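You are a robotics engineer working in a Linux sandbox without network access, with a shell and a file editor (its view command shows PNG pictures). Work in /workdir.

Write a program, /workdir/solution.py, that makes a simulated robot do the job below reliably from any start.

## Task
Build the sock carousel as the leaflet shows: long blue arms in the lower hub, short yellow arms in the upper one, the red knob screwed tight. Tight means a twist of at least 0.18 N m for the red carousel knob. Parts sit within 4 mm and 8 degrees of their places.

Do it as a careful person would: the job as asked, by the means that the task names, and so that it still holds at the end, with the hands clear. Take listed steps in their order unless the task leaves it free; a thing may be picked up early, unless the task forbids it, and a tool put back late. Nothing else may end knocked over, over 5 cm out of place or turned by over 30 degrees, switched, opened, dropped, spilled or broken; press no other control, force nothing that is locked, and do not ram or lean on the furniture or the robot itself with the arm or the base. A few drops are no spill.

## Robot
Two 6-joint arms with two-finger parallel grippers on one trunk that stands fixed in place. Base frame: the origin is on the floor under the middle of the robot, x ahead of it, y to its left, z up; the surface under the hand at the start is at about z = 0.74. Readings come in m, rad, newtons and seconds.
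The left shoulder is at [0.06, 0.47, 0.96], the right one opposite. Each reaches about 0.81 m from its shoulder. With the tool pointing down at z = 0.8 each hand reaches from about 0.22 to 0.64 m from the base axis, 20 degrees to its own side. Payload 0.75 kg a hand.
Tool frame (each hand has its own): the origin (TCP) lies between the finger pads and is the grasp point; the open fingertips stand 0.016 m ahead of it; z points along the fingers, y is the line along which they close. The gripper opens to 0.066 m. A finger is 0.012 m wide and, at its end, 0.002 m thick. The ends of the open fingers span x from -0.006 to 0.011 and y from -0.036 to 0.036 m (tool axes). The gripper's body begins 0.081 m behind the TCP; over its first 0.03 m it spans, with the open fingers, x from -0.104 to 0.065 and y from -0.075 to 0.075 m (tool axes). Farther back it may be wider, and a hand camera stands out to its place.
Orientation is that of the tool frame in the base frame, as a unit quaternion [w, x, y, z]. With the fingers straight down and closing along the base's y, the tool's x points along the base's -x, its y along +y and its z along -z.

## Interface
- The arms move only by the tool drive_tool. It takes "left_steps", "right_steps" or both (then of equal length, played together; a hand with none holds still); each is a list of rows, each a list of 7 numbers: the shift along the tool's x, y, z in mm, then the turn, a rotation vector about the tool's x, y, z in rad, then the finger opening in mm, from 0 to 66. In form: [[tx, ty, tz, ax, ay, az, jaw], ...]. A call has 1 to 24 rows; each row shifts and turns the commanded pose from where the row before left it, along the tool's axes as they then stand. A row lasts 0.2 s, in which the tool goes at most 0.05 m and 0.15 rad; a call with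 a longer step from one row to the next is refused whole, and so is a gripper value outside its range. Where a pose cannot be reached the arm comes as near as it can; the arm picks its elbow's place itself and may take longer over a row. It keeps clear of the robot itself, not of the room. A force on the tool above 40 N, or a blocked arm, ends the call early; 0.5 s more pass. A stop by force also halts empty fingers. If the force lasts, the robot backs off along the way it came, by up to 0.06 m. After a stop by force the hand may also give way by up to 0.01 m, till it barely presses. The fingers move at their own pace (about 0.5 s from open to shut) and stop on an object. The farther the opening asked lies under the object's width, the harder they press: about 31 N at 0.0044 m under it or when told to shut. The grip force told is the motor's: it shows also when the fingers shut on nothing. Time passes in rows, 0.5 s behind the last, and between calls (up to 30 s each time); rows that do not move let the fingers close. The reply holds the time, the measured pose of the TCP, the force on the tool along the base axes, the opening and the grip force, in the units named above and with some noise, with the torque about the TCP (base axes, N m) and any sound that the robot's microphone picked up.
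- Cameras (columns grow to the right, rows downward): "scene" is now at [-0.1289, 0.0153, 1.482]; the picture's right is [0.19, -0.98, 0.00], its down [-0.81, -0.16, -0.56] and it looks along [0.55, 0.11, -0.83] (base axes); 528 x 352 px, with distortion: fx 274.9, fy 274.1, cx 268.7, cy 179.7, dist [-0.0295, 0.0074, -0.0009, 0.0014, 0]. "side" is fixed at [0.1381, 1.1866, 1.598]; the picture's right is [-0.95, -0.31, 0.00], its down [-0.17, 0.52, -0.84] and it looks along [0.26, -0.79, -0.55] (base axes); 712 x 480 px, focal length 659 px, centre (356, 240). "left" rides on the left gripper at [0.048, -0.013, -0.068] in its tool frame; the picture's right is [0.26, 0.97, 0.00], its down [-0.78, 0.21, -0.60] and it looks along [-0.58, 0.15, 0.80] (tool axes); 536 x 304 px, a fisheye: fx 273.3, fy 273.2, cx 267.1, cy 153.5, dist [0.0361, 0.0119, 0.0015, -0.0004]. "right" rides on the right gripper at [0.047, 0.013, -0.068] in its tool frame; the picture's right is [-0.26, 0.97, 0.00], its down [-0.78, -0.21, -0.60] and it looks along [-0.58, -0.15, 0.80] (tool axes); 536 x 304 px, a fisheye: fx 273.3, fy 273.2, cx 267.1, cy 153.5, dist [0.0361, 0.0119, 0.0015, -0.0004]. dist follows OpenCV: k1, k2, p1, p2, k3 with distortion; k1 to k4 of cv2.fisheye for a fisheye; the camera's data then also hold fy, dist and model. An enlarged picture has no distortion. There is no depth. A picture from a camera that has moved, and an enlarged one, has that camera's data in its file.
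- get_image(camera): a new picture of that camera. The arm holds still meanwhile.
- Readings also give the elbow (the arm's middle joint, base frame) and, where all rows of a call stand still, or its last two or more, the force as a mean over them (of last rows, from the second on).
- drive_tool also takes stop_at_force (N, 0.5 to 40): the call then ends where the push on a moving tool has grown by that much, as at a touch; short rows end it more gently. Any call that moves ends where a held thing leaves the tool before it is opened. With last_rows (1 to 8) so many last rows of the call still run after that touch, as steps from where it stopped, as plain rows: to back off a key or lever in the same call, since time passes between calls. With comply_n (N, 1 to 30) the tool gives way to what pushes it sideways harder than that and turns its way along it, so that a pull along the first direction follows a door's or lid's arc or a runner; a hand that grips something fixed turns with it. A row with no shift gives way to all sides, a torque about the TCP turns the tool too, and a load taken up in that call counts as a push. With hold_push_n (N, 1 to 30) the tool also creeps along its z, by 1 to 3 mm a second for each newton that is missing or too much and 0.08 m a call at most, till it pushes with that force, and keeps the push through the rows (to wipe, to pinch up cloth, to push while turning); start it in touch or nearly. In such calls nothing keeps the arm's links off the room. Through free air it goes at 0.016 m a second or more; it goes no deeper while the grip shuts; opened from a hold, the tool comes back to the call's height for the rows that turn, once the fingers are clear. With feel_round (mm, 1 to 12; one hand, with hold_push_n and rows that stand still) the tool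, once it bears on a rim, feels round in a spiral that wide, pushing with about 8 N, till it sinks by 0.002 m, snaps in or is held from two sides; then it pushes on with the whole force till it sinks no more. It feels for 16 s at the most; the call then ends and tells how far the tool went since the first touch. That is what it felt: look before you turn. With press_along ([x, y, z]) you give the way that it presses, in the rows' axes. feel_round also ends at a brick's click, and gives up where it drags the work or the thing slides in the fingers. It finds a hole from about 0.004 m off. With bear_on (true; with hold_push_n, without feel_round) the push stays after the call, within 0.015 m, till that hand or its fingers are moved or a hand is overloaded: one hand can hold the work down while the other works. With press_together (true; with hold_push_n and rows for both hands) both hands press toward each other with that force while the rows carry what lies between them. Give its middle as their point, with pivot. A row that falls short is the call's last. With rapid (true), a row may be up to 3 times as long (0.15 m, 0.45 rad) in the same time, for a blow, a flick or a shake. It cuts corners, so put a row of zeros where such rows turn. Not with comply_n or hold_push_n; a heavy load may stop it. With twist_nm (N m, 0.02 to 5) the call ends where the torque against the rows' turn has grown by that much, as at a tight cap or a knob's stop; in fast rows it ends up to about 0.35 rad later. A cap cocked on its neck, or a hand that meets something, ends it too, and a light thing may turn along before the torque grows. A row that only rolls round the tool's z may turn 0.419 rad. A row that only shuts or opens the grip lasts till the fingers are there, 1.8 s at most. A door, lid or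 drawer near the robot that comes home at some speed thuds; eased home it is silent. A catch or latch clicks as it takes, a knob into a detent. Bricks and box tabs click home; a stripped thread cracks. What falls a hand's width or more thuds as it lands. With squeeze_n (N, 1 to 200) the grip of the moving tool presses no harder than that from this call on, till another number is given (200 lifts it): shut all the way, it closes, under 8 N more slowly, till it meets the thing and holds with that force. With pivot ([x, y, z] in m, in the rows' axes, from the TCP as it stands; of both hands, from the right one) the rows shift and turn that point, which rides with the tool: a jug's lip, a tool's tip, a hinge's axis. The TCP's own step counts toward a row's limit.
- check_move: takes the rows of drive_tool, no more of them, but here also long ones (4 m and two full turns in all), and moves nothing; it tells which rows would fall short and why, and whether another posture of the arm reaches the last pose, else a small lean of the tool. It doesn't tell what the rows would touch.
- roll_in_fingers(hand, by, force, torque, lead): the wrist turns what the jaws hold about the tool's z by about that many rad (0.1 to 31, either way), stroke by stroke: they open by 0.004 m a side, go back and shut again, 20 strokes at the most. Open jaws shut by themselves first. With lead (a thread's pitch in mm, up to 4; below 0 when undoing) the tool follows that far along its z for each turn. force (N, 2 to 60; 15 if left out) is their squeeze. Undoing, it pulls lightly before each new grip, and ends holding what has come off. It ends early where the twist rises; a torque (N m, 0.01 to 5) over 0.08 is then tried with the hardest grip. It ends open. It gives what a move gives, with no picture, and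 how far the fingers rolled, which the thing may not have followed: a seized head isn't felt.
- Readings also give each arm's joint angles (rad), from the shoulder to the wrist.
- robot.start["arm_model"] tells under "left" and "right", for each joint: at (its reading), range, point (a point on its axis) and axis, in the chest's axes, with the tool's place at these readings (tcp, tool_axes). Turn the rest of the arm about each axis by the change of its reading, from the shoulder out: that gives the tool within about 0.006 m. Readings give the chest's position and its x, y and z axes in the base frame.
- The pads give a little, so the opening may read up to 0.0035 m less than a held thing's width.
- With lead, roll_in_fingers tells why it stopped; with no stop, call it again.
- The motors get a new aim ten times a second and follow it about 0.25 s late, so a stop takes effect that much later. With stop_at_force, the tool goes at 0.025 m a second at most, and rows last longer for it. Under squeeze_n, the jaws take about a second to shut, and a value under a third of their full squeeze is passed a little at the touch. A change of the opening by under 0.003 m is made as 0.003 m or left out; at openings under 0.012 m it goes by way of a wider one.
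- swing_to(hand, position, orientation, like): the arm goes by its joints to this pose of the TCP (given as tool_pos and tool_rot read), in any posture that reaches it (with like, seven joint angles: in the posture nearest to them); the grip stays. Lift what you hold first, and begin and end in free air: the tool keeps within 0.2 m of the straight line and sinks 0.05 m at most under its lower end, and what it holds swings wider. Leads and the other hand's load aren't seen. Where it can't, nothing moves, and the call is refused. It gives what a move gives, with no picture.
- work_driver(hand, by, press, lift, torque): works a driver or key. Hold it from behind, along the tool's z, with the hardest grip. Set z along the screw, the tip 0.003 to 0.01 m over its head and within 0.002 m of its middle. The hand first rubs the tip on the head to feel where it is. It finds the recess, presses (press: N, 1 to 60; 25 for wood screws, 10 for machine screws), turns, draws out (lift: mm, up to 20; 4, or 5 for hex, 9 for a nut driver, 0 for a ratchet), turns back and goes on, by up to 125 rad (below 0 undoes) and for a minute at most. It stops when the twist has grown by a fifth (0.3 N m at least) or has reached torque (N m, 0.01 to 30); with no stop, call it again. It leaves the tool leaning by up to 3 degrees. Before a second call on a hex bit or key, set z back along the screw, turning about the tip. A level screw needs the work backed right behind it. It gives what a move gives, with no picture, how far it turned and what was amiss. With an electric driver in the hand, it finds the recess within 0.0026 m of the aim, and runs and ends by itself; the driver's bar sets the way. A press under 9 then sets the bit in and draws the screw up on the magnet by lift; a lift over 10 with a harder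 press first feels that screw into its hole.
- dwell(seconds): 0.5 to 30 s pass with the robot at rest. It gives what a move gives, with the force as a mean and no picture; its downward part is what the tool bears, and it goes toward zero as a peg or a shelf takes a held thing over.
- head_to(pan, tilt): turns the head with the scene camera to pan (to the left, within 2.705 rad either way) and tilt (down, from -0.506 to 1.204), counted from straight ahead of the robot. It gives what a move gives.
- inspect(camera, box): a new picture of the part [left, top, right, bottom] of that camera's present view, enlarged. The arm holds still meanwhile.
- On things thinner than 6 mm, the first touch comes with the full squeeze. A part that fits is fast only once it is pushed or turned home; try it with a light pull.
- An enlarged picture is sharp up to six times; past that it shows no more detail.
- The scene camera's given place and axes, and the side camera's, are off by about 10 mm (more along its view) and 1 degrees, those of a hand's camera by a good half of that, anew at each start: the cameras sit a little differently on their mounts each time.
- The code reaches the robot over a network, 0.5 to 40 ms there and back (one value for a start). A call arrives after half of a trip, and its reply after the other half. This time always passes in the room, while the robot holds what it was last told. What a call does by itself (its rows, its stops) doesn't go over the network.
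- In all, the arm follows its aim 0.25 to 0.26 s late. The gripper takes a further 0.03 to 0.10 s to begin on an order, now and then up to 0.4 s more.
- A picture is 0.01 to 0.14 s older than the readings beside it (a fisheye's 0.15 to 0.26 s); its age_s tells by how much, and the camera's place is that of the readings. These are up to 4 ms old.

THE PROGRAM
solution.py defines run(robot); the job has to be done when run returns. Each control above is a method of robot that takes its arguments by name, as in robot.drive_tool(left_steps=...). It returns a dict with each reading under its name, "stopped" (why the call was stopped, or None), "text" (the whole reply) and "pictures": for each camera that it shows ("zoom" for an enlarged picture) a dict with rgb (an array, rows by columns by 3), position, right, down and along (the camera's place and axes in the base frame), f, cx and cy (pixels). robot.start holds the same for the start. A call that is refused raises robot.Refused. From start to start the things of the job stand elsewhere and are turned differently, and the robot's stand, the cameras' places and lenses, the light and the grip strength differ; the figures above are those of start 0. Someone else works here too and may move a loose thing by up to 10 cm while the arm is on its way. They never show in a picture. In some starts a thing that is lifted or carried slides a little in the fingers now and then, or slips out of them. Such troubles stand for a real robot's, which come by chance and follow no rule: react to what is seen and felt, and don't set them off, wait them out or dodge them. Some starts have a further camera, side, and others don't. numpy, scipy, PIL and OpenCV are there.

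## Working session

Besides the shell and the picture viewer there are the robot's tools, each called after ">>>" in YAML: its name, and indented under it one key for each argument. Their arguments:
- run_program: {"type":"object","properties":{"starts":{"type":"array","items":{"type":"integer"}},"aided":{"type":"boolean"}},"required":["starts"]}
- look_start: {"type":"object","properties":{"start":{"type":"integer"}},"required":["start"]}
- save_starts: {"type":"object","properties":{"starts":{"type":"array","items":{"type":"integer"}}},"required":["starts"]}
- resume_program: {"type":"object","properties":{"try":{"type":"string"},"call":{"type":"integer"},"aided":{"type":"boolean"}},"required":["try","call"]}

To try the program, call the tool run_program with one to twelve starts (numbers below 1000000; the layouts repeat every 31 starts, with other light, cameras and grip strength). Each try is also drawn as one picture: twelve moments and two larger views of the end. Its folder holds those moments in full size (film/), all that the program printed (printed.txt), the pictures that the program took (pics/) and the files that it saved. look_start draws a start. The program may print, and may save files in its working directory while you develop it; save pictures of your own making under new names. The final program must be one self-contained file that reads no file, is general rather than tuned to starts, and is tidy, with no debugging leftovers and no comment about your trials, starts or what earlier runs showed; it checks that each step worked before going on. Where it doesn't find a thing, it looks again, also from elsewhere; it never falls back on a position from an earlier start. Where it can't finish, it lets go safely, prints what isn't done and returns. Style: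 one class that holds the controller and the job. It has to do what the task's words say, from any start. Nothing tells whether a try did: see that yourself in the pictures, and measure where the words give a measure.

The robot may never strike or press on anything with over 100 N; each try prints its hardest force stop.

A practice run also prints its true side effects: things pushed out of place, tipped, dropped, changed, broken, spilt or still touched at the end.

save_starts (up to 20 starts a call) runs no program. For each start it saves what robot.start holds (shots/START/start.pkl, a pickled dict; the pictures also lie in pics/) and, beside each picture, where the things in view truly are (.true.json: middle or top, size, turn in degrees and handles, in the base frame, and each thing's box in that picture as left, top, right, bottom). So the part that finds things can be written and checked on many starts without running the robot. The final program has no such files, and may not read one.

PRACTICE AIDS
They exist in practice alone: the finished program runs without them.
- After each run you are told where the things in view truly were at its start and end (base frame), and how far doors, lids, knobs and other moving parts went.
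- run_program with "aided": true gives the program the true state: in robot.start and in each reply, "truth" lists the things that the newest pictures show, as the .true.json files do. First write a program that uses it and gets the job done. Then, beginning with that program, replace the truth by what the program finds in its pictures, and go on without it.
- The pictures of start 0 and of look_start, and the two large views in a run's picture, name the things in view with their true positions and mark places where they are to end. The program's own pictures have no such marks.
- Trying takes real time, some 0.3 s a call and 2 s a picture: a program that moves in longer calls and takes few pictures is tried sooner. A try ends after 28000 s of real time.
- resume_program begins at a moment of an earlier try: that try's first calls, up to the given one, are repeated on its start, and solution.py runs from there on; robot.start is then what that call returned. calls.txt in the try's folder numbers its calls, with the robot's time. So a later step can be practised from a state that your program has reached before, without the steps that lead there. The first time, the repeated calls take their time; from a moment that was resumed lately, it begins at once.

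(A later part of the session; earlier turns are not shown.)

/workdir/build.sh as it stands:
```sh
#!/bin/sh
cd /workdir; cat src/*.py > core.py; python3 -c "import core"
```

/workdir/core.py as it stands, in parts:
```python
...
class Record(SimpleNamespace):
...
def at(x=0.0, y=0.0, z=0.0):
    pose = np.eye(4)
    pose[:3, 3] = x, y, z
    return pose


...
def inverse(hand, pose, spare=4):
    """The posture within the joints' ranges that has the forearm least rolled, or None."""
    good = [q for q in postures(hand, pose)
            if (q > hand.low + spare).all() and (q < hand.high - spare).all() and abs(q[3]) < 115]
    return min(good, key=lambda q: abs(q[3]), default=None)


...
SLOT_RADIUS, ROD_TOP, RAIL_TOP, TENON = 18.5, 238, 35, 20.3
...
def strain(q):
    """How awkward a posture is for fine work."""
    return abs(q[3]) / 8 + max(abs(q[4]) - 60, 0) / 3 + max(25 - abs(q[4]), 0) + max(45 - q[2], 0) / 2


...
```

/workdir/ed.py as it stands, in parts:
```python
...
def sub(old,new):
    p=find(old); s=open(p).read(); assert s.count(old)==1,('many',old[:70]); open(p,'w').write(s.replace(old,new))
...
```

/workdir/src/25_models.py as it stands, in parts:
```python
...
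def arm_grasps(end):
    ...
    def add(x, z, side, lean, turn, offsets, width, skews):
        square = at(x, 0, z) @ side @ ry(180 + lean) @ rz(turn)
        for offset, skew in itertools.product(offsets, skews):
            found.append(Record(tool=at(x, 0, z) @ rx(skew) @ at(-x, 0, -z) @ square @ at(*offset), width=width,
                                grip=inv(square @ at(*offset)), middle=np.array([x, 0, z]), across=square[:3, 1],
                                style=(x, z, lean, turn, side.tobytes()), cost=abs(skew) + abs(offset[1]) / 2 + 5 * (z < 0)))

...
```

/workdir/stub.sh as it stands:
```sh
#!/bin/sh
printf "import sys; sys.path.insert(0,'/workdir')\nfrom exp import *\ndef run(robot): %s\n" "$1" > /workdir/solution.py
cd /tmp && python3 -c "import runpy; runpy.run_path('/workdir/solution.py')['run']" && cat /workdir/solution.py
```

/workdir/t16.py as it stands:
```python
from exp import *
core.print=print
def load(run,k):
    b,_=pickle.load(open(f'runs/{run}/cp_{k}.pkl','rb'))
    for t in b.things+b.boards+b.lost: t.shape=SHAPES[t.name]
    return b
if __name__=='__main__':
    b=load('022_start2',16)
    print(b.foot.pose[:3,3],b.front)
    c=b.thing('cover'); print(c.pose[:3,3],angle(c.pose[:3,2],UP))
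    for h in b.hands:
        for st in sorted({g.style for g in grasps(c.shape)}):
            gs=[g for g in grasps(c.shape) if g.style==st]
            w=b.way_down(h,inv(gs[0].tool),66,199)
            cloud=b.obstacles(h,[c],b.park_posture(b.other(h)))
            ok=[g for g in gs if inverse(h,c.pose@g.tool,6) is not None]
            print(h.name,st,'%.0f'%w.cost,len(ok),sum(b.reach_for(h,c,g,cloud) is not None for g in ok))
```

```bash
cd /workdir && cat src/75_placing.py
```

```text
    # ------------------------------------------------------------------------ fitting a part

    def stack(self):
        """The foot and the round parts that are on its rod, from below."""
        return [self.thing(name) for name in SEATS if any(thing.name == name and thing.fitted for thing in self.things)]

    def restack(self, work):
        """Makes all that is built follow one of its parts."""
        base = work.pose[:3, 3] - (SEATS[work.name] + work.proud) * UP
        for part in self.stack():
            part.pose = placed(part.pose, base + (SEATS[part.name] + part.proud) * UP)
            for k, arm in part.arms.items():
                arm.pose = at(z=arm.proud) @ slot_pose(part.pose, k)

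    def built(self, *but):
        return screens_of([thing for thing in self.things if thing.fitted and thing not in but])

    def watch(self, hand, task, side, unlike):
        """Takes the other hand's camera to where it sees a task from a new side, out of the working hand's way."""
        viewer = self.other(hand)
        bearing = heading(viewer.shoulder - task.work.pose[:3, 3]) + 35 * side + self.daring * self.random.normal()
        self.open(viewer)
        for span in 190, 300:
            q = self.viewpoint(viewer, task.points(), span, bearing, task.rise, extra=self.arm_points(hand, task.way.low),
                               screens=self.screens(hand) + self.built(task.work), unlike=unlike)
            if q is not None:
                return self.travel(viewer, q)
        raise RuntimeError("no place from which to watch")

    def view(self, hand, task):
        shot = self.snap(self.other(hand), task.points())
        shot.doubt, shot.screens = (3, 0.3), shot.screens + self.built(task.work)
        return shot

    def observe(self, hand, task, shots, steady=False):
        """Measures the held part against the work, which may be taken as steady; False if one does not show."""
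        part, work = (Record(shape=thing.shape, pose=thing.pose) for thing in (hand.held, task.work))
        poses, doubt = self.pivots(hand)
        register([part, work], [[pose, work.pose] for pose in poses], shots, 14, 0.1 if steady else 0.02)
        upright = task.work is self.foot
        if not steady:
            shifts = block(*[np.arange(-12, 13, 2)] * 3) if len(shots) > 1 else across(shots[0], work, 12)
            work.pose = best_move(work, shots, shifts, (0,) if upright else (0, -4, 4, -9, 9), [part])
        fit([part, work], [doubt, spread(0.05 if steady else 4, 0.1 if upright else (1, 1, 4))], shots, (12, 8, 5, 3, 2, 2))
        if min(body.match for body in (part, work, *shots)) < 0.52 - self.daring / 100:
            return False
        if part.shape.kind == "arm" and not steady and tenon_shown(part, shots) < -0.5:
            return False
        self.set_pose(hand.held, part.pose)
        task.work.pose = work.pose
        self.restack(task.work)
        return True

    def align(self, hand, task, side):
        """Brings the tip of the held part to just above its goal, as seen from two sides."""
        part, shots = hand.held, []
        for _ in range(4):
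            self.watch(hand, task, side, shots)
            side = -side
            if not self.observe(hand, task, shots + [self.view(hand, task)]):
                shots = []
                continue
            turn = np.degrees(norm(gap(part.pose, task.goal())[3:]))
            if shots and turn < 3:
                for height in 6, 4, 3, 2.2, 1.5:
                    miss = self.creep(hand, carry(hand.grip, task.tip), carry(task.goal(), task.tip) + height * UP)
                    if height < 5 and norm(miss[:2]) < 0.6:
                        break
                return True
            if turn > 1:
                self.glide(hand, at(z=20) @ task.goal() @ inv(hand.grip), 4)
            self.creep(hand, carry(hand.grip, task.tip), carry(task.goal(), task.tip) + 11 * UP)
            shots = [self.view(hand, task)]
        return False

    def depth(self, hand, task):
        """Looks how far the held part has gone into its place."""
        if not self.observe(hand, task, [self.view(hand, task)], True):
            return -np.inf
        return (carry(task.goal(), task.tip) - carry(hand.held.pose, task.tip))[2]

    def sink(self, hand, tip, steps, wiggle=True, aim=None):
        """Lowers the held part by steps, feeling round where it catches; False if it is held up."""
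        point = carry(hand.grip, tip)
        aim = carry(hand.pose, point) if aim is None else aim
        for step in steps:
            here = carry(hand.pose, point)
            aim, lag = np.r_[(aim[:2] + here[:2]) / 2, here[2] - step], max(2.2, 0.4 * step)
            self.creep(hand, point, aim)
            circle = np.vstack([np.zeros(3), ring(2.5, 0, 4), carry(rz(45), ring(4, 0, 4)), np.zeros(3)])
            for sideways in np.diff(circle, axis=0) if wiggle else ():
                if carry(hand.pose, point)[2] - aim[2] < lag:
                    break
                self.shift(hand, sideways, 2)
            if carry(hand.pose, point)[2] - aim[2] >= lag:
                return False
        return True

    def enter(self, hand, task):
        """Takes the held part to the work and so far into its place that it cannot get out sideways."""
        part = hand.held
        self.travel(hand, task.way.q)
        part.task = task
        for side in 1, -1.5, 0.6:
            if self.align(hand, task, side * task.side) and task.start(part.pose[2, 3] - task.goal()[2, 3]):
                return
            self.lift_clear(hand)
            self.measure_grip(hand)
        raise RuntimeError("the %s does not go in" % part.name)

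    def lift_clear(self, hand):
        part = hand.held
        self.glide(hand, at(z=max(part.task.goal()[2, 3] + 25 - part.pose[2, 3], 3)) @ hand.pose, 8, False)

    def height_of(self, part, task, shot):
        """How far above its place a picture shows a part, or None; brings the turn of a hub up to date."""
        base, place, arm = task.base, task.place(), part.shape.kind == "arm"
        turns = range(-8, 9, 4) if arm else range(-36, 36, 6) if part.shape.kind == "hub" else (0,)
        spins = [base.pose @ rz(turn) @ inv(base.pose) for turn in turns]
        pair = seen, below = Record(shape=part.shape, pose=place), Record(shape=base.shape, pose=base.pose)
        shot.doubt, shot.screens = (3, 0.3), shot.screens + self.built(base, part)
        register(pair, [[at(z=z) @ spin @ place, spin @ base.pose if arm else base.pose]
                        for spin in spins for z in (0, 5, 10)], [shot])
        fit(pair, [spread((0.1, 0.1, 3), (1, 1, 3)), spread(0.05, (0.2, 0.2, 3))], [shot], (10, 7, 5, 3, 2))
        if min(seen.match, below.match + 0.15) < 0.5:
            return None
        part.pose = placed(seen.pose, place[:3, 3])
        base.pose = placed(below.pose, base.pose[:3, 3])
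        return (seen.pose - place)[2, 3] - (below.pose - base.pose)[2, 3]

    def confirm(self, part):
        """Looks whether a part is in the place it was meant for, and how far it stands proud of it."""
        task = part.task
        base, viewer, place = task.base, self.other(task.hand), task.place()
        points = np.vstack([carry(place, part.shape.key), carry(base.pose, base.shape.key)])
        points = points[points[:, 2] < place[2, 3] + part.shape.height + 1]
        for hand, rise in (viewer, 28), (task.hand, 35), (viewer, 50):
            self.open(hand)
            shot = self.look(hand, points, 220, heading(hand.shoulder - base.pose[:3, 3]) + self.daring * self.random.normal(),
                             rise, 15, screens=self.screens(self.other(hand)) + self.built(base, part))
            height = shot and self.height_of(part, task, shot)
            if height is not None and -4 < height < task.leeway:
                self.count_fitted(part, height if part.shape.kind in ("arm", "knob") else 0)
                return True
        return False

    def count_fitted(self, part, proud):
        part.fitted, part.proud = True, max(proud, 0)
        if part.shape.kind == "arm":
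            part.task.base.arms[part.task.way.slot] = part
        self.restack(part.task.base)

    def leave_in_place(self, hand):
        """Lets go of a part that has been fitted, and looks whether it stays."""
        part = hand.held
        self.let_go(hand)
        if not self.confirm(part):
            self.miss(part, "is not in its place")

    # ------------------------------------------------------------------------ the round parts

    def way_down(self, hand, grip, jaw, seat):
        """The best posture from which to lower a round part along the rod, and how far above its seat it has to go free."""
        loose = [thing for thing in self.things if not thing.fitted]
        cloud, best = self.obstacles(hand, loose, self.park_posture(self.other(hand))), Record(cost=np.inf)
        for bearing in range(0, 360, 15):
            top, bottom = (placed(rz(bearing), self.foot.pose[:3, 3] + z * UP) @ inv(grip) for z in (ROD_TOP + 25, seat))
            q = self.fine(hand, top)
            if q is None or strain(q) > best.cost:
                continue
            for fall in range(0, max(ROD_TOP - seat - 19, 1), 6):
                low = self.fine(hand, at(z=fall) @ bottom)
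                if low is not None and self.clearance(hand, low, cloud, jaw, None, 8) > 4:
                    cost = fall / 2 + strain(q) + strain(low) / 2 + np.abs(low - q).max() / 10
                    if cost < best.cost and self.line(hand, q, at(z=fall) @ bottom, 20):
                        best = Record(cost=cost, q=q, fall=fall, low=low)
                    break
        return best

    def onto_rod(self, part, steps):
        """Fetches a round part and slides it on the rod's end; gives the hand that still holds it."""
        seat, costs = SEATS[part.name], {}

        def later(hand, grasp):
            if (hand.name, grasp.style) not in costs:
                costs[hand.name, grasp.style] = self.way_down(hand, grasp.grip, min(66, grasp.width + 10), seat).cost
            return costs[hand.name, grasp.style]

        def upright(height):
            return placed(swing_onto(part.pose[:3, 2], UP) @ part.pose, carry(self.foot.pose, height * UP))

        def start(above):
            return self.sink(hand, np.zeros(3), [above + 3, *steps], aim=upright(ROD_TOP)[:3, 3])

        hand = self.fetch(part, later)
        way = self.way_down(hand, hand.grip, min(66, hand.width + 11), seat)
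        if way.cost == np.inf:
            raise RuntimeError("the %s is held the wrong way" % part.name)
        self.enter(hand, Record(
            hand=hand, way=way, work=self.foot, base=self.stack()[-1], tip=np.zeros(3), start=start, side=1, rise=10,
            leeway=13 if part.name == "knob" else 5,
            goal=lambda: upright(ROD_TOP), place=lambda: upright(seat),
            points=lambda: carry(self.foot.pose, lathe((25, ROD_TOP - 35), (25, ROD_TOP + 50)))))
        return hand

    def add_round(self, name):
        """Slides a round part down the rod to its seat."""
        part = self.thing(name)
        if part.fitted:
            return
        hand = self.onto_rod(part, [7, 7] if name == "cover" else [7, 7, 7])
        depth = part.pose[2, 3] - part.task.place()[2, 3] - part.task.way.fall - 5
        if depth > 30:
            self.park(self.other(hand))
        count = max(int(depth / 16), 0) + 1
        if self.sink(hand, np.zeros(3), [depth / count] * count):
            self.sink(hand, np.zeros(3), [5], False)
        self.leave_in_place(hand)

    # ------------------------------------------------------------------------ the knob

    def set_knob(self):
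        """Stands the knob on the thread."""
        knob = self.thing("knob")
        if not knob.fitted:
            hand = self.onto_rod(knob, [])
            self.sink(hand, np.zeros(3), [2, 2], False)
            self.relax(hand)
            self.leave_in_place(hand)

    def over_knob(self, knob):
        """Brings the nearer hand, open, round the knob from straight above."""
        hand = self.nearest_first(knob)[0]
        self.park(self.other(hand))
        self.open(hand)
        q = inverse(hand, at(*knob.pose[:3, 3] + KNOB_GRIP * UP) @ ry(180), 1)
        if q is None:
            raise RuntimeError("the knob is out of reach")
        q[5] = -STROKE / 2
        home = unit((hand.shoulder - knob.pose[:3, 3]) * (1, 1, 0))
        hand.exit = self.shifted(hand, q, [32 * UP + back * home for back in range(0, 61, 10)])[0]
        self.travel(hand, hand.exit)
        self.glance(hand, knob)
        self.glide(hand, placed(forward(hand, q), knob.pose[:3, 3] + KNOB_GRIP * UP))
        return hand

    def grip_knob(self, hand, knob, roll):
        """Shuts the hand on the knob, with the wrist rolled to an angle and its axis in the knob's."""
        self.set_jaw(hand, 44)
        q = inverse(hand, placed(ry(180), hand.pose[:3, 3]), 0)
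        self.swing(hand, np.r_[(hand.q if q is None else q)[:5], roll])
        self.refit(hand, knob, 0.5)
        for _ in range(3):
            if norm(self.creep(hand, np.zeros(3), knob.pose[:3, 3] + KNOB_GRIP * UP) * (1, 1, 0.4)) < 0.8:
                break
        self.set_jaw(hand, 0)
        if abs(hand.width - HOLDS["knob"][0]) > 4:
            raise RuntimeError("the knob was missed")

    def roll(self, hand, degrees, push, **stops):
        """Rolls the wrist while pushing down; True if the call was stopped."""
        count = int(abs(degrees) / 20) + 1
        rows = [[0, 0, 0, 0, 0, float(np.radians(degrees) / count), 0]] * count
        self.note(self.robot.drive_tool(**{hand.name + "_steps": rows}, hold_push_n=push, **stops))
        return bool(self.reply["stopped"])

    def leave_knob(self, hand, knob):
        """Takes the hand off the knob and looks whether the knob is down on the cover."""
        self.open(hand)
        self.swing(hand, hand.q)
        self.swing(hand, np.r_[hand.exit[:5], hand.q[5]])
        if not self.confirm(knob):
            knob.fitted = False
            self.miss(knob, "is not on the rod")
        if knob.proud > 1.5:
            raise RuntimeError("the knob is not down on the cover")

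    def run_knob_down(self):
        """Turns the knob till it resists; after a setback it first backs it off, in case it was cocked."""
        self.set_knob()
        knob = self.thing("knob")
        hand = self.over_knob(knob)
        if self.daring and knob.proud > 5:
            self.grip_knob(hand, knob, STROKE / 2)
            self.roll(hand, -STROKE, 3)
        for _ in range(10):
            self.grip_knob(hand, knob, -STROKE / 2)
            if self.roll(hand, STROKE, 4, twist_nm=TWIST / 2):
                break
            knob.pose = at(z=-PITCH * STROKE / 360) @ knob.pose
        self.leave_knob(hand, knob)

    def tighten_knob(self):
        """Turns the knob by small steps up to its twist, pushing so hard that the foot does not turn along."""
        knob = self.thing("knob")
        hand = self.over_knob(knob)
        for push in 16, 23, 30:
            self.grip_knob(hand, knob, -STROKE / 2)
            twists = [0, 0]
            while len(twists) < 22 and np.mean(twists[-2:]) < TWIST and not self.roll(hand, 4, push):
                twists.append(abs(self.reply[hand.name + "_wrist_torque"][2]))
            if np.mean(twists[-2:]) >= TWIST:
                return self.leave_knob(hand, knob)
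        raise RuntimeError("the knob does not get tight")

    # ------------------------------------------------------------------------ the foot

    def choose_site(self):
        """The best place to which the foot can slide: one hand has to reach its top from straight above."""
        here = self.foot.pose[:3, 3]
        sites = np.vstack([here, block(self.front[0] + np.arange(60, 200, 7), np.arange(-240, 241, 8), (here[2],))])
        ways = np.linspace(here, sites, 12)[..., :2]

        def room(*things):
            return cKDTree(np.vstack([carry(thing.pose, thing.shape.points)[:, :2] for thing in things])).query(ways)[0]

        near, far = np.sort([norm((sites - hand.shoulder)[:, :2], axis=1) for hand in self.hands], axis=0)
        boards, moved = room(*self.boards), norm(sites - here, axis=1)
        costs = (5 * np.maximum(near - 520, 0) + np.maximum(far - 600, 0) / 3 + moved / 20 + 15 * (moved > 0)
                 + 2 * np.maximum(self.front[0] + 80 - sites[:, 0], 0) + 1000 * (boards.min(0) < min(84, boards[0, 0] - 1)))
        for part in self.loose(self.left) + self.loose(self.right):
            apart = room(part)
            costs += 8 * (apart.min(0) < 90) + 8 * (apart[-1] < 160)
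        return sites[np.argmin(costs)]

    def off_way(self, points):
        """How far points lie to the side of the foot's way to its site."""
        way = np.linspace(self.foot.pose[:3, 3], self.site, 20)
        return cKDTree(way[:, :2]).query(points[:, :2])[0]

    def shaded(self, part):
        """Whether a part could not be taken once the arms hang round the rod."""
        apart = norm((carry(part.pose, part.shape.points) - self.site)[:, :2], axis=1).min()
        if not 160 < apart < 230:
            return apart < 230
        self.things.append(Record(name="canopy", shape=SHAPES["canopy"], pose=at(*self.site)))
        plan = self.plan_take(part)
        self.things.pop()
        return plan is None

    def make_room(self):
        """Moves the parts away that lie in the foot's way, or are needed late and would then be under the arms."""
        if self.site is None:
            self.site = self.choose_site()
        parts = sorted(self.loose(self.left) + self.loose(self.right), key=self.urgency)
        early = [next(part for part in parts if part.name == name) for name in ("post", "blue hub", "blue arm")]
        for part in parts:
            if self.off_way(carry(part.pose, part.shape.points)).min() < 86 or part not in early and self.shaded(part):
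                if self.plan_take(part):
                    self.examine_or_miss(part)
                    self.put_down(self.pick_up(part, self.plan_take(part)))

    def slide_foot(self):
        """Slides the foot to its site, by its rod."""
        foot = self.foot
        self.find_foot()
        shift = (self.site - foot.pose[:3, 3]) * (1, 1, 0)
        if norm(shift) < 9:
            return
        clouds = {hand: self.obstacles(hand, [foot], self.park_posture(self.other(hand))) for hand in self.hands}

        def later(hand, grasp):
            way = [self.fine(hand, at(*shift * share) @ foot.pose @ grasp.tool) for share in (1, 0.5)]
            if not 30 < grasp.style[1] < 85 or any(q is None or self.clearance(hand, q, clouds[hand], 30) < 8 for q in way):
                return np.inf
            return abs(way[0][3]) / 10 + abs(grasp.style[1] - 65) / 5 + grasp.middle[2] / 15

        plans = filter(None, (self.choose_grasp(hand, foot, later) for hand in self.hands))
        plan = min(plans, key=lambda plan: plan.cost, default=None)
        if plan is None:
            raise RuntimeError("the foot cannot be taken")
        self.take(foot, plan, 20)
        hand = plan.hand
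        goal = at(*shift) @ hand.pose
        self.glide(hand, at(z=4) @ goal, 6, False)
        self.shift(hand, (goal[:3, 3] - hand.pose[:3, 3]) * (1, 1, 0))
        self.relax(hand)
        foot.pose = at(*foot.pose[:2, 3], TABLE)
        self.let_go(hand, 20)
        self.park(hand)
        self.find_foot()
        if norm((self.site - foot.pose[:3, 3])[:2]) > 14 + self.daring:
            raise RuntimeError("the foot did not get to its site")

    def find_foot(self, least=0):
        """Looks with the scene camera whether the foot stands more than a least distance off its place."""
        foot = self.foot
        shot = self.overview(carry(foot.pose, foot.shape.key), 25)
        shot.screens = shot.screens + self.built(foot)
        seen = Record(shape=foot.shape, pose=at(*foot.pose[:2, 3], TABLE))
        if self.locate(seen, shot, 25, doubt=((8, 8, 1), 0.1)) < 0.45:
            loose = [thing for thing in self.things if not thing.fitted]
            known, self.things = self.things, loose
            seen = self.search("foot", [self.overview(TABLE_VIEW)], self.area(0))
            self.things = known
        if seen.match > 0.4 and norm((seen.pose - foot.pose)[:3, 3]) > least:
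            foot.pose = seen.pose
            self.restack(foot)
```

```bash
cd /workdir && cat src/80_arms.py src/90_job.py exp.py
```

```text
    # ------------------------------------------------------------------------ the arms

    def ways_in(self, hand, grip, hub, headings):
        """For each heading at which an arm with this grip can be put into a hub: the cost and the postures."""
        core = np.vstack([carry(part.pose, part.shape.points) for part in self.stack()])
        ways, room = [], None
        for bearing in headings:
            tool = slot_pose(placed(rz(bearing), hub.pose[:3, 3]), 0) @ inv(grip)
            q, low = self.fine(hand, at(z=TENON + 25) @ tool), self.fine(hand, tool)
            if q is not None and low is not None and np.abs(q - low).max() < 25:
                room = room or room_round(hand_bodies(18), carry(inv(tool), core), 12)
                if room < (1.5 if hand.held else 5):
                    return []
                ways.append(Record(cost=strain(q) + strain(low) / 2 + 90 / room, heading=bearing, q=q, low=low))
        return ways

    def way_in(self, hand, grip, hub, turning):
        """The best way to a free slot, if need be after turning the hub."""
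        slots = {k: heading(slot_pose(hub.pose, k)[:3, 0]) for k in range(5) if k not in hub.arms}
        others = [bearing for bearing in range(0, 360, 20) if min(abs(wrap(bearing - slot)) for slot in slots.values()) > 6]
        ways = self.ways_in(hand, grip, hub, [*slots.values(), *(others if turning and hub.arms else ())])
        for way in ways:
            way.slot = min(slots, key=lambda k: abs(wrap(way.heading - slots[k])))
            way.turn = wrap(way.heading - slots[way.slot])
            way.turn *= abs(way.turn) > 3
            way.cost += (25 + abs(way.turn) / 15) * bool(way.turn)
        return min(ways, key=lambda way: way.cost, default=Record(cost=np.inf, turn=0))

    def stroke(self, hand, hub, turn):
        """The best path for a fingertip that turns a hub by one of its arms, or None."""
        axis, best = hub.pose[:3, 3], None
        home, way = heading(axis - hand.shoulder), np.sign(turn)
        other = self.other(hand)
        cloud = self.obstacles(hand, hub.arms.values(), other.q if other.held else self.park_posture(other))
        own = np.vstack([carry(arm.pose, arm.shape.points) for arm in hub.arms.values()])
        for arm, lean, roll in itertools.product(hub.arms.values(), (0, 20, 35, 50), (0, 180)):
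            radius, first = arm.shape.end - 5, heading(arm.pose[:3, 0])
            tool = rz(home) @ ry(180 - lean) @ rz(roll) @ at(-2.5, 0, -16)
            facing = np.radians(first + turn - home)
            girth = 3.7 + 6.5 * abs(np.sin(facing)) + 3 * abs(np.cos(facing))
            bearings = np.linspace(first - 20 * way, first + turn - np.degrees(girth / radius) * way, int(abs(turn) / 5) + 6)
            poses = [at(*carry(at(*axis) @ rz(bearing), (radius, 0, 23))) @ tool for bearing in bearings]
            path = [self.fine(hand, pose) for pose in (at(z=35) @ poses[0], *poses, at(z=35) @ poses[-1])]
            if all(q is not None for q in path) and np.abs(np.diff(path, axis=0)).max() < 25:
                cost = np.mean([strain(q) for q in path]) + lean / 3 + roll / 60
                if ((best is None or cost < best.cost) and self.clearance(hand, path[1], own, 0, None, 8) > 5
                        and all(self.clearance(hand, q, cloud, 0, None, 15) > 10 for q in path)):
                    best = Record(cost=cost, hand=hand, path=path)
        return best

    def turn_hub(self, hub, turn):
        """Turns a hub by about so many degrees, or by a part of that if no more can be reached."""
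        for turn in turn, turn / 2, turn - 360 * np.sign(turn), turn / 4:
            strokes = [self.stroke(hand, hub, turn) for hand in self.hands if not hand.held]
            if any(strokes):
                break
        else:
            raise RuntimeError("the hub cannot be turned")
        stroke = min(filter(None, strokes), key=lambda stroke: stroke.cost)
        hand = stroke.hand
        self.park(self.other(hand))
        self.set_jaw(hand, 0)
        self.travel(hand, stroke.path[0])
        self.glide(hand, forward(hand, stroke.path[1]))
        self.follow(hand, stroke.path[2:-1], False)
        self.follow(hand, stroke.path[-3:-2], False)
        self.glide(hand, at(z=35) @ hand.pose)
        hub.pose = hub.pose @ rz(turn)
        self.restack(hub)
        self.find_turn(hand, hub)

    def find_turn(self, hand, hub):
        """Measures how a hub is turned, by its arms."""
        self.open(hand)
        arms, points = list(hub.arms.values()), carry(hub.pose, ring(hub.arms[min(hub.arms)].shape.end, 28, 8))
        shots = [self.look(hand, points, 270, heading(hand.shoulder - hub.pose[:3, 3]), 55, 20), self.overview(points, 20)]
        shots, first, best = [shot for shot in shots if shot], hub.pose, (-np.inf, hub.pose)
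        for shot in shots:
            shot.doubt = (3, 0.2)
        for turn in range(-180, 180, 2):
            hub.pose = first @ rz(turn)
            self.restack(hub)
            score = sum(sum(slide(thing, [shot], grid(6, 3), 4) for thing in (hub, *arms)).max() for shot in shots)
            best = max(best, (score - abs(turn) / 1000, hub.pose), key=lambda option: option[0])
        hub.pose = best[1]
        self.restack(hub)
        fit([hub, *arms], [spread(2, (1, 1, 3))] * (len(arms) + 1), shots, (16, 12, 8, 5, 3, 2))
        turns = [heading((inv(slot_pose(hub.pose, k)) @ arm.pose)[:3, 0]) for k, arm in hub.arms.items()]
        hub.pose = placed(hub.pose @ rz(np.mean(turns)), first[:3, 3])
        self.restack(hub)

    def buried(self, part):
        """Whether another loose part lies over a part."""
        own = carry(part.pose, part.shape.points)
        tree = cKDTree(own[:, :2])
        for other in self.things:
            if other is not part and not other.fitted:
                points = carry(other.pose, other.shape.points)
                apart, nearest = tree.query(points[:, :2])
                if (apart < 4).any() and np.mean((points[:, 2] - own[nearest, 2])[apart < 4]) > 0:
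                    return True
        return False

    def urgency(self, part):
        """Sorts loose parts: those on top of others and near the rod come first, then the upright ones."""
        apart = norm((carry(part.pose, part.shape.middle) - self.site)[:2])
        return (1000 * self.buried(part) - 300 * (apart < 220) + 100 * (part.pose[2, 2] < 0.7) + min(apart, 400)
                + 20 * self.daring * self.random.random())

    def add_arm(self, name, count):
        """Puts one more arm into a hub, unless it has so many, and sees that all are down in their slots."""
        hub, costs = self.thing(name), {}

        def later(hand, grasp):
            key = hand.name, grasp.style, hub.pose.tobytes()
            if key not in costs:
                upright = abs(grasp.across[1]) > 0.9 and grasp.grip[2, 2] < 0
                costs[key] = self.way_in(hand, grasp.grip, hub, True).cost + 0.3 * grasp.middle[0] if upright else np.inf
            return costs[key]

        def turn_for(plan):
            for _ in range(3):
                turn = self.way_in(plan.last, plan.final.grip, hub, True).turn
                if turn:
                    self.turn_hub(hub, turn)

        if len(hub.arms) < count:
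            arms = [thing for thing in self.things if thing.name == hub.name.replace("hub", "arm") and not thing.fitted]
            arms.sort(key=self.urgency)
            self.insert(self.fetch(next(filter(self.plan_take, arms), arms[0]), later, turn_for), hub)
        for arm in hub.arms.values():
            for _ in range(2):
                if arm.proud > 2.6:
                    self.press_home(arm)
            if arm.proud > 3.5 + self.daring / 5:
                raise RuntimeError("a %s does not go down" % arm.name)

    def insert(self, hand, hub):
        """Puts the arm in a hand into a free slot."""
        arm = hand.held
        way = self.way_in(hand, hand.grip, hub, False)
        for _ in range(2):
            if way.cost == np.inf:
                self.turn_hub(hub, self.way_in(hand, hand.grip, hub, True).turn or 36)
                way = self.way_in(hand, hand.grip, hub, False)
        if way.cost == np.inf:
            raise RuntimeError("no free slot is within reach")

        def start(above):
            self.sink(hand, task.tip, [above + 2, 4], False, carry(task.goal(), task.tip))
            depth = self.depth(hand, task)
            for enough in TENON - 2, 12:
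                if 3 < depth < enough:
                    count = int((TENON + 2 - depth) / 5) + 1
                    self.sink(hand, task.tip, [(TENON + 2 - depth) / count] * count, enough < 15)
                    depth = self.depth(hand, task)
            return depth > 10

        home = heading(self.other(hand).shoulder - hub.pose[:3, 3])
        task = Record(
            hand=hand, way=way, work=hub, base=hub, tip=-TENON * UP, start=start, rise=25, leeway=14,
            side=np.sign(wrap(way.heading - home, 180)) or 1,
            goal=lambda: slot_pose(hub.pose, way.slot) @ at(0.6, 0, TENON), place=lambda: slot_pose(hub.pose, way.slot),
            points=lambda: np.vstack([carry(hub.pose, hub.shape.key[::4]),
                                      carry(arm.pose, np.vstack([block((-6, 6), (-4, 4), (-20, -10, 10)), (70, 0, 5)]))]))
        self.enter(hand, task)
        self.relax(hand)
        self.leave_in_place(hand)

    def press_home(self, arm):
        """Presses an arm that stands proud into its slot, with the shut fingers' lowest edge over its tenon."""
        spot, options = carry(arm.pose, (5, 0, 9.5)), []
        for hand in self.hands:
            cloud = self.obstacles(hand, [arm], self.park_posture(self.other(hand)))
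            for turn, lean, (roll, edge) in itertools.product(range(-75, 76, 25), (25, 40, 55), ((0, 9), (180, -4))):
                tool = at(*spot) @ rz(heading(-arm.pose[:3, 0]) + turn) @ ry(180 - lean) @ rz(roll) @ at(-edge, 0, -16)
                low, high = self.fine(hand, tool), self.fine(hand, at(z=30) @ tool)
                if low is not None and high is not None and all(self.clearance(hand, q, cloud, 0) > 2 for q in (low, high)):
                    cost = strain(low) + abs(turn) / 5 + lean / 4 + 15 * (hand is not arm.task.hand)
                    options.append((cost + self.daring * self.random.random(), hand, high, np.array([edge, 0, 16.0])))
        if not options:
            raise RuntimeError("the %s cannot be pressed" % arm.name)
        _, hand, high, tip = min(options, key=lambda option: option[0])
        self.set_jaw(hand, 0)
        self.travel(hand, high)
        for height in 12, 6, 3:
            self.creep(hand, tip, spot + height * UP)
        self.creep(hand, tip, spot - (arm.proud + 4) * UP, 2)
        self.glide(hand, forward(hand, high))
        if not self.confirm(arm):
            arm.proud = 0

    def line_up(self):
        """Turns the yellow arms over the blue ones."""
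        lower, upper = self.thing("blue hub"), self.thing("yellow hub")
        for _ in range(5):
            self.park(self.right)
            for hub in lower, upper:
                self.find_turn(self.left, hub)
            turn = wrap(heading(lower.pose[:3, 0]) - heading(upper.pose[:3, 0]), 72)
            if abs(turn) < 2.5:
                return
            self.turn_hub(upper, turn)

    # ------------------------------------------------------------------------ the job

    def empty_hands(self):
        """Gets both hands empty, open and parked."""
        self.sag = 0
        for hand in self.hands:
            self.swing(hand, hand.q)
        for hand in self.hands:
            shared = hand.held and hand.held in (self.foot, self.other(hand).held)
            if shared or not hand.held and self.room(hand, hand.q, self.obstacles(hand)) < 10:
                self.let_go(hand)
        for hand in self.hands:
            if hand.held:
                if hand.held.task:
                    self.lift_clear(hand)
                hand.held.task = None
                self.put_down(hand)
        for hand in self.hands:
            self.park(hand)
            self.open(hand)

    def recover(self):
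        """Tidies up after a setback, and finds what was lost or has moved."""
        self.empty_hands()
        if self.foot and self.foot.fitted:
            self.find_foot(7)
            for hub in self.stack():
                if hub.arms:
                    self.find_turn(self.left, hub)
        while self.lost:
            self.find_again(self.lost[0])

    def persist(self, step, *arguments):
        """Does a step; after a setback it tidies up and tries again, each time with more varied choices."""
        for attempt in range(ATTEMPTS):
            self.daring = 5 * attempt
            try:
                if attempt:
                    self.recover()
                return step(*arguments)
            except self.troubles as trouble:
                print("Setback: %s." % trouble)
        raise RuntimeError("too many setbacks")

    def prepare(self):
        for hand in self.hands:
            self.swing(hand, hand.q)
        for hand in self.hands:
            self.park(hand)
        self.calibrate_all(self.first_look())
        for hand in self.hands:
            self.survey(hand)
            self.park(hand)
        self.foot.fitted = True

    def steps(self):
        """The job's steps in the leaflet's order: what each is called, its method and its arguments."""
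        yield "finding the parts", self.prepare
        yield "making room", self.make_room
        yield "setting the foot", self.slide_foot
        for name in "post", "blue hub", "spool", "yellow hub":
            yield "the " + name, self.add_round, name
            for count in range(1, 6) if name.endswith("hub") else ():
                yield "arm %d of the %s" % (count, name), self.add_arm, name, count
        yield "the cover", self.add_round, "cover"
        yield "lining the arms up", self.line_up
        yield "screwing the knob on", self.run_knob_down
        yield "tightening the knob", self.tighten_knob

    def stand_clear(self):
        """Sets down what the hands hold, and takes them away."""
        for attempt in range(3):
            self.daring = 10 * attempt
            try:
                return self.empty_hands()
            except self.troubles as trouble:
                print("Setback: %s." % trouble)

    def build(self):
        steps = list(self.steps())
        try:
            while steps:
                self.persist(*steps[0][1:])
                steps.pop(0)
        except self.troubles:
            print("Not done: %s." % ", ".join(step[0] for step in steps))
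        self.stand_clear()


def run(robot):
    CarouselBuilder(robot).build()
"dev: logging subclass"
from dev import *
import tru
from t10 import report
import builtins,resource
core.print=lambda *a: log('PRINT',*a,[f.name for f in traceback.extract_tb(sys.exc_info()[2]) if f.filename.endswith('core.py')][1:] if sys.exc_info()[0] else '')
core.ATTEMPTS=4
D=[1,1,1,57.3,57.3,57.3]
class Dev(CarouselBuilder):
    n=0
    def snap(self,*a,**k):
        s=super().snap(*a,**k); Dev.n+=1; s.n=Dev.n; return s
    def overview(self,*a,**k):
        s=super().overview(*a,**k); Dev.n+=1; s.n=Dev.n; return s
    def save(self,things,shots,tag):
        for s in shots: cv2.imwrite(f'{s.n:03d}_{tag}.jpg'.replace(' ',''),draw(things,s))
    def locate(self,thing,shots,*a,**k):
        p=thing.pose; m=super().locate(thing,shots,*a,**k); shots=[shots]; log(' locate',shots[0].n,thing.shape.kind,'%.2f %d'%(m,thing.score),thing.pose[:3,3],gap(p,thing.pose)*D); self.save([thing],shots,thing.shape.kind); return m
    def swing(self,hand,q):
        try: super().swing(hand,q)
        except self.robot.Refused:
            o=self.other(hand); log(' refused',hand.name,hand.q.round(),'->',q.round(),forward(hand,q)[:3,3].round(),'room %.0f'%self.room(hand,q,self.arm_points(o)),'other',o.q.round()); raise
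    def creep(self,hand,point,target,*a):
        e=target-carry(hand.pose,point); a0=forward(hand,hand.aim)[:3,3]; m=super().creep(hand,point,target,*a); log('  creep',e.round(1),'cmd',(forward(hand,hand.aim)[:3,3]-a0).round(1),'->',m.round(1),'F',self.reply[hand.name+'_contact_force']); return m
    def sink(self,hand,tip,steps,*a,**k):
        z=hand.pose[2,3]; c=self.robot.n; r=super().sink(hand,tip,steps,*a,**k); log(' sink',r,'%.1f of %.1f'%(z-hand.pose[2,3],sum(steps)),'extra calls',self.robot.n-c-len(steps)); return r
    def glide(self,hand,goal,*a,**k):
        r=super().glide(hand,goal,*a,**k); log('  glide',hand.name,goal[:3,3].round(),'miss',(goal[:3,3]-hand.pose[:3,3]).round(1),np.degrees(gap(hand.pose,goal)[3:]).round(1),'q',hand.q.round(0),'F',self.reply[hand.name+'_contact_force'],'w %.1f'%hand.width); return r
    def set_jaw(self,hand,*a):
        p=hand.pose; super().set_jaw(hand,*a)
        if a[0]==0 or len(a)>1: log('  jaw',hand.name,a,'%.1f'%hand.width,self.reply[hand.name+'_grasp_force'],(hand.pose[:3,3]-p[:3,3]).round(1))
    def spy_fit(self,f,*a,**k):
        old=core.fit; seen=[]
        def g(things,d,shots,*b): r=old(things,d,shots,*b); seen.append((things,shots)); return r
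        core.fit=g
        try: return f(*a,**k),seen[-1]
        finally: core.fit=old
    def observe(self,hand,task,shots,steady=False):
        p,w=hand.held.pose,task.work.pose; c=[s.pose for s in shots]
        r,((part,work),_)=self.spy_fit(super().observe,hand,task,shots,steady); self.save([part,work],shots,'obs')
        log(' observe',[s.n for s in shots],r,'%.2f %.2f'%(part.match,work.match),np.array([s.match for s in shots]),'part',(gap(p,part.pose)*D).round(1),'work',(work.pose[:3,3]-w[:3,3]).round(1),np.degrees(gap(w,work.pose)[3:]).round(1),'cam',*[(s.pose-a)[:3,3].round(1) for s,a in zip(shots,c)],'sep %.0f'%angle(shots[0].pose[:3,3]-w[:3,3]-(238*UP if task.work is self.foot else 0),shots[-1].pose[:3,3]-w[:3,3]-(238*UP if task.work is self.foot else 0)),'tip',(carry(inv(task.goal()),carry(part.pose,task.tip))-task.tip).round(1)); return r
    def height_of(self,part,task,shot):
        c=shot.pose; r,(pair,_)=self.spy_fit(super().height_of,part,task,shot); self.save(pair,[shot],'conf'); log(' height',shot.n,part.name,r and round(r,1),np.array([t.match for t in pair]),'cam',(shot.pose-c)[:3,3].round(1)); return r
    def confirm(self,part):
        r=super().confirm(part); log('confirm',part.name,r); return r
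    def refit(self,hand,thing,tilt):
        p=thing.pose; old=self.snap; keep=[]
        def sn(*a,**k): keep.append(old(*a,**k)); return keep[-1]
        self.snap=sn
        try: super().refit(hand,thing,tilt)
        finally: del self.snap
        self.save([thing],keep,'grip'); log(' grip',keep[0].n,(gap(p,thing.pose)*D).round(1))
    def roll(self,hand,*a,**k):
        r=super().roll(hand,*a,**k); R=self.reply; n=hand.name; log(' roll',a,'q6 %.1f'%hand.q[5],hand.pose[:3,3].round(1),'F',R[n+'_contact_force'],'T',R[n+'_wrist_torque'],'w %.1f'%hand.width); return r
    def press_home(self,arm): p=arm.proud; super().press_home(arm); log('PRESS %.1f -> %.1f'%(p,arm.proud))
    def put_down(self,hand): t=hand.held; super().put_down(hand); log('PUT',t.name,t.pose[:3,3].round(),'tilt %.0f'%angle(t.pose[:3,2],UP))
    def choose_site(self): s=super().choose_site(); log('site',self.foot.pose[:3,3].round(),s.round(),[int(norm((s-h.shoulder)[:2])) for h in self.hands]); return s
    def plan_fetch(self,thing,later):
        t=time.process_time(); p=super().plan_fetch(thing,later); log('plan',thing.name,thing.pose[:3,3].round(),p and (p.hand.name,p.last.name,p.grasp.style,p.final.style,'room %.1f cost %.0f'%(p.room,p.cost),p.q.round()),'%.1fs'%(time.process_time()-t)); return p
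    def enter(self,hand,task):
        log('enter',hand.name,hand.held.name,' '.join('%s=%s'%(k,np.round(v)) for k,v in vars(task.way).items())); return super().enter(hand,task)
    def meeting(self,g,*a):
        t=time.process_time(); q=super().meeting(g,*a); log('meeting',q.round(),forward(g,q)[:3,3].round(),'%.1fs'%(time.process_time()-t)); return q
    def survey(self,hand):
        t=time.process_time(); shots=super().survey(hand); self.save(self.things+self.boards,shots,'survey'); pickle.dump([pack(s)|dict(screens=s.screens) for s in shots],open(f'survey_{hand.name}.pkl','wb')); log('survey',[s.size for s in shots],[int(s.f) for s in shots],'%.0fs'%(time.process_time()-t)); return shots
    def first_look(self):
        s=super().first_look(); pickle.dump(pack(s)|dict(screens=s.screens),open('scene.pkl','wb')); log('rough',self.front,report(self,start_no())); return s
    def calibrate_all(self,shot):
        e=self.eye; super().calibrate_all(shot); log('eye',gap(e,self.eye)*D,self.front); log('cal',[(h.offset,gap(h.nominal,h.mount)[:3]) for h in self.hands],np.array([s.miss for s in self.sightings]))
    def prepare(self):
        super().prepare(); log('fine',report(self,start_no(),False),np.array([x.match for x in self.boards]))
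    def search(self,name,shots,region):
        t=super().search(name,shots,region)
        if region.sum()<2000 or self.lost:
            self.save([t],shots,'exam'); log(' examine',shots[0].n,name,'%.2f'%t.match,t.pose[:3,3].round(1),'hd %.0f tilt %.0f'%(heading(t.pose[:3,0]),angle(t.pose[:3,2],UP)))
        return t
    def turn_hub(self,hub,turn):
        p=hub.pose; log('turn',turn); super().turn_hub(hub,turn); log(' turned %.1f'%heading((inv(p)@hub.pose)[:3,0]))
    def find_turn(self,hand,hub):
        old=core.fit; t=time.process_time()
        def f(things,d,shots,*a):
            r=old(things,d,shots,*a); self.save(things,shots,'turn'); log(' find_turn',shots[0].n,np.array([x.match for x in things]),np.array([heading(x.pose[:3,0])%72 for x in things]).round(1)); return r
        core.fit=f
        try: super().find_turn(hand,hub)
        finally: core.fit=old
    def checkpoint(self,tag):
        r=self.robot; rep=self.reply; tr=self.troubles; tasks=[(t,t.task) for t in self.things+self.lost]; self.robot=self.reply=self.troubles=None
        for t,_ in tasks: t.task=None
        pickle.dump((self,Dev.n),open(f'cp_{tag}.pkl','wb')); self.robot=r; self.reply=rep; self.troubles=tr
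        for t,k in tasks: t.task=k
        log('CHECKPOINT',tag,'call',r.n,'t',rep['time'],'real %.0f cpu %.0f mem %d'%(time.time()-r.t0,time.process_time(),resource.getrusage(0).ru_maxrss//1024))
def start_no(): return int(os.getcwd().split('start')[-1].split('_')[0])
def resume(robot,run,tag):
    b,Dev.n=pickle.load(open(f'/workdir/runs/{run}/cp_{tag}.pkl','rb')); r=Spy(robot); now=robot.start; r.start=pickle.load(open(f'/workdir/runs/{run}/start.pkl','rb')); pickle.dump(r.start,open('start.pkl','wb')); b.robot=r; b.troubles=(RuntimeError,r.Refused); b.note(now)
    for t in b.things+b.boards+b.lost: t.shape=SHAPES[t.name]
    return b
def go(robot,run=None,tag=None,last=99):
    try:
        if run: b=resume(robot,run,tag)
        else: b=Dev(Spy(robot)); pickle.dump(robot.start,open('start.pkl','wb'))
        for k,step in enumerate(b.steps()):
            if run and k<=tag: continue
            if k>last: break
            log('STEP',k,step[0]); b.persist(*step[1:]); b.checkpoint(k)
        if last==99: b.stand_clear()
        log('DONE')
        return b
    except Exception: log('FAILED',traceback.format_exc())
```

```bash
cd /workdir && cat ed.py dry.py brief.sh && python3 - <<'E'
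from ed import *
sub('src/25_models.py',"style=(x, z, lean, turn, side.tobytes()), cost=abs(skew) + abs(offset[1]) / 2 + 5 * (z < 0)))",
"style=(x, z, lean, turn, side.tobytes(), offset[2]),\n                                cost=abs(skew) + abs(offset[1]) / 2 + 5 * (z < 0)))")
E
grep -n "style" src/*.py
```

```text
import glob
def find(old):
    hits=[p for p in sorted(glob.glob('/workdir/src/*.py')) if old in open(p).read()]
    assert len(hits)==1,(hits,old[:70]); return hits[0]
def sub(old,new):
    p=find(old); s=open(p).read(); assert s.count(old)==1,('many',old[:70]); open(p,'w').write(s.replace(old,new))
def cut(start,end,new):
    p=find(start); s=open(p).read(); i=s.index(start); j=s.index(end,i) if end else len(s); open(p,'w').write(s[:i]+new+s[j:])
"kinematic dry run of the whole job from a surveyed state"
from t16 import *
import exp,dev,resource
out=[]
def say(*a): out.append(' '.join(str(x) for x in a)); V and print(*a,flush=True)
V=os.environ.get('V')
core.print=lambda *a: say('PRINT',*a,[f.name for f in traceback.extract_tb(sys.exc_info()[2]) if f.filename.endswith('core.py')][1:] if sys.exc_info()[0] else '')
class Refused(Exception): pass
class Dry(CarouselBuilder):
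    swings=0
    def put(self,hand,q): hand.read=q-hand.offset; hand.aim=q; self.update(hand)
    def swing(self,hand,q): self.put(hand,q); self.swings+=1
    def follow(self,hand,path,free=True): self.put(hand,path[-1])
    def shift(self,hand,v,pitch=4):
        o=postures(hand,at(*v)@hand.pose)
        if not o: raise RuntimeError('shift out of reach')
        self.put(hand,min(o,key=lambda q:np.abs(q-hand.q).max()))
    def creep(self,hand,point,target,pitch=4): self.shift(hand,target-carry(hand.pose,point)); return np.zeros(3)
    def set_jaw(self,hand,o,squeeze=200): hand.jaw=o; hand.width=o or getattr(self,'w',0); self.w=0
    def take(self,thing,plan,*a):
        g=plan.grasp; V and say('  take',thing.name,plan.hand.name,g.style[:4],'extra',g.cost,'room %.1f cost %.0f'%(plan.room,plan.cost),plan.q.round())
        if g.cost>5: say('awk',thing.name,g.style[:4],g.cost)
        self.gw=g.width-1; super().take(thing,plan,*a)
    def approach(self,hand,tool,via): r=super().approach(hand,tool,via); self.w=self.gw; return r
    def relax(self,hand): pass
    def rest(self): pass
    def glance(self,*a): pass
    def measure_grip(self,*a): pass
    def find_foot(self,*a): pass
    def snap(self,hand,*a): return Record(pose=hand.pose@hand.mount,screens=[])
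    def overview(self,*a): return Record(pose=self.eye,screens=[])
    def search(self,name,shots,region): return Record(match=1,pose=self.ex.pose)
    def examine(self,t): self.ex=t; return super().examine(t)
    def observe(self,*a): return True
    def height_of(self,part,task,shot): part.pose=task.place(); return 5 if part.shape.kind=='arm' and not part.fitted and len(task.base.arms) in (1,4) else 0
    def find_turn(self,hand,hub): self.set_jaw(hand,66)
    def turn_hub(self,hub,turn): say('turn%s%.0f'%(hub.name[0],turn)); super().turn_hub(hub,turn)
    def hand_over(self,g,t,later):
        say('HO',g.held.name); look=self.look; self.look=lambda *a,**k: look(*a,**k) and None
        try: super().hand_over(g,t,later)
        finally: del self.look
    def put_down(self,hand): t=hand.held; super().put_down(hand); t.pose=at(z=3)@t.pose; say('PUT',t.name,t.pose[:3,3].round())
    def refit(self,*a): pass
    def grip_knob(self,h,*a): self.gw=self.w=28; sj=self.set_jaw; self.set_jaw=lambda h,o: (setattr(self,'w',28),sj(h,o)); super().grip_knob(h,*a); del self.set_jaw
    def roll(self,h,*a,**k): self.reply={h.name+'_wrist_torque':[0,0,1]}; return bool(k)
    def choose_site(self): s=super().choose_site(); say('site',self.foot.pose[:2,3].round(),s[:2].round(),'edge %.0f'%(s[0]-self.front[0]),[int(norm((s-h.shoulder)[:2])) for h in self.hands]); return s
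    def checkpoint(self,f):
        for t in self.things: t.task=None
        pickle.dump((self,0),open(f,'wb'))
def dry(run,tag):
    b=load(run,tag); b.__class__=Dry; b.robot=Record(Refused=Refused); b.sag=0; b.troubles=(RuntimeError,); b.site=getattr(b,'site',None); [setattr(t,'proud',0) for t in b.things]; out.clear(); t0=time.process_time(); T=[]
    try:
        for k,step in enumerate(b.steps()):
            if k<=(0 if tag=='new' else int(tag)): continue
            t=time.process_time(); V and say('STEP',k); b.persist(*step[1:]); T.append(round(time.process_time()-t))
    except Exception as e: say('FAILED at',k,e if isinstance(e,RuntimeError) else traceback.format_exc()); b.checkpoint(f'runs/{run}/cp_dry.pkl')
    print(run,'%.0fs %dMB'%(time.process_time()-t0,resource.getrusage(0).ru_maxrss//1024),T,'swings',b.swings,'' if V else '; '.join(out),flush=True)
if __name__=='__main__':
    for r in sys.argv[1:]: r,_,tag=r.partition(':'); dry(r,tag or 'new')
#!/bin/sh
for d in "$@"; do echo == $d $(grep CHECKPOINT $d/log.txt | tail -1); grep -E "^(PRINT|FAILED|DONE|STOP|TEXT|confirm.*False|STEP)|^[A-Za-z]*Error" $d/log.txt | awk '/^STEP/{s=$2;next}{print s": "$0}' | cut -c1-${W:-170} | head -${N:-12}; done
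src/25_models.py:123:                                style=(x, z, lean, turn, side.tobytes()), cost=abs(skew) + abs(offset[1]) / 2 + 5 * (z < 0)))
src/25_models.py:144:                            style=(height, lean, back), cost=back - 6))
src/70_handling.py:211:            if (hand, grasp.style) not in found:
src/70_handling.py:212:                found[hand, grasp.style] = next(self.takeovers(grasp.grip, grasp.width, wanted(hand)[:150]), (np.inf, None))
src/70_handling.py:213:            return found[hand, grasp.style]
src/75_placing.py:186:            if (hand.name, grasp.style) not in costs:
src/75_placing.py:187:                costs[hand.name, grasp.style] = self.way_down(hand, grasp.grip, min(66, grasp.width + 10), seat).cost
src/75_placing.py:188:            return costs[hand.name, grasp.style]
src/75_placing.py:365:            if not 30 < grasp.style[1] < 85 or any(q is None or self.clearance(hand, q, clouds[hand], 30) < 8 for q in way):
src/75_placing.py:367:            return abs(way[0][3]) / 10 + abs(grasp.style[1] - 65) / 5 + grasp.middle[2] / 15
src/80_arms.py:116:            key = hand.name, grasp.style, hub.pose.tobytes()Traceback (most recent call last):
  File "<stdin>", line 2, in <module>
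TypeError: sub() takes 2 positional arguments but 3 were given
```

```bash
cd /workdir && python3 - <<'E'
from ed import *
sub("style=(x, z, lean, turn, side.tobytes()), cost=abs(skew) + abs(offset[1]) / 2 + 5 * (z < 0)))",
"style=(x, z, lean, turn, side.tobytes(), offset[2]),\n                                cost=abs(skew) + abs(offset[1]) / 2 + 5 * (z < 0)))")
sub("""                ways.append(Record(cost=strain(q) + strain(low) / 2 + 90 / room, heading=bearing, q=q, low=low))
""","""                cramped = inverse(hand, at(z=TENON + 70) @ tool) is None
                ways.append(Record(cost=strain(q) + strain(low) / 2 + 90 / room + 40 * cramped, heading=bearing, q=q, low=low))
""")
E
./build.sh; export OMP_NUM_THREADS=1; (python3 dry.py 022_start0 > /tmp/d1.txt 2>&1 &) ; python3 dry.py 024_start37 > /tmp/d2.txt 2>&1; sleep 20; cat /tmp/d1.txt /tmp/d2.txt
```

```text
022_start0 132s 142MB [5, 7, 16, 13, 4, 3, 11, 4, 9, 4, 5, 9, 5, 4, 6, 15, 7, 0, 4, 0] swings 295 site [397.  44.] [387.  72.] edge 81 [515, 632]; PUT knob [456. 520. 740.]; HO yellow arm; awk yellow arm (38, 4.7, 15, 180) 20.0; turny66; turny144; turny72; HO yellow arm; turny-36
024_start37 189s 138MB [6, 8, 15, 12, 4, 9, 19, 4, 15, 3, 4, 16, 19, 18, 20, 9, 4, 0, 5, 0] swings 306 site [484.   0.] [425. 104.] edge 67 [516, 680]; PUT knob [468. 520. 740.]; turnb-108; HO blue arm; HO yellow arm; HO yellow arm; PUT yellow arm [ 504. -459.  763.]; turny97; HO yellow arm; HO yellow arm; turny-4
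```

```bash
cd /workdir && cp -r src old/src_027 && ./stub.sh "go(robot)"
```

```text
import sys; sys.path.insert(0,'/workdir')
from exp import *
def run(robot): go(robot)
```

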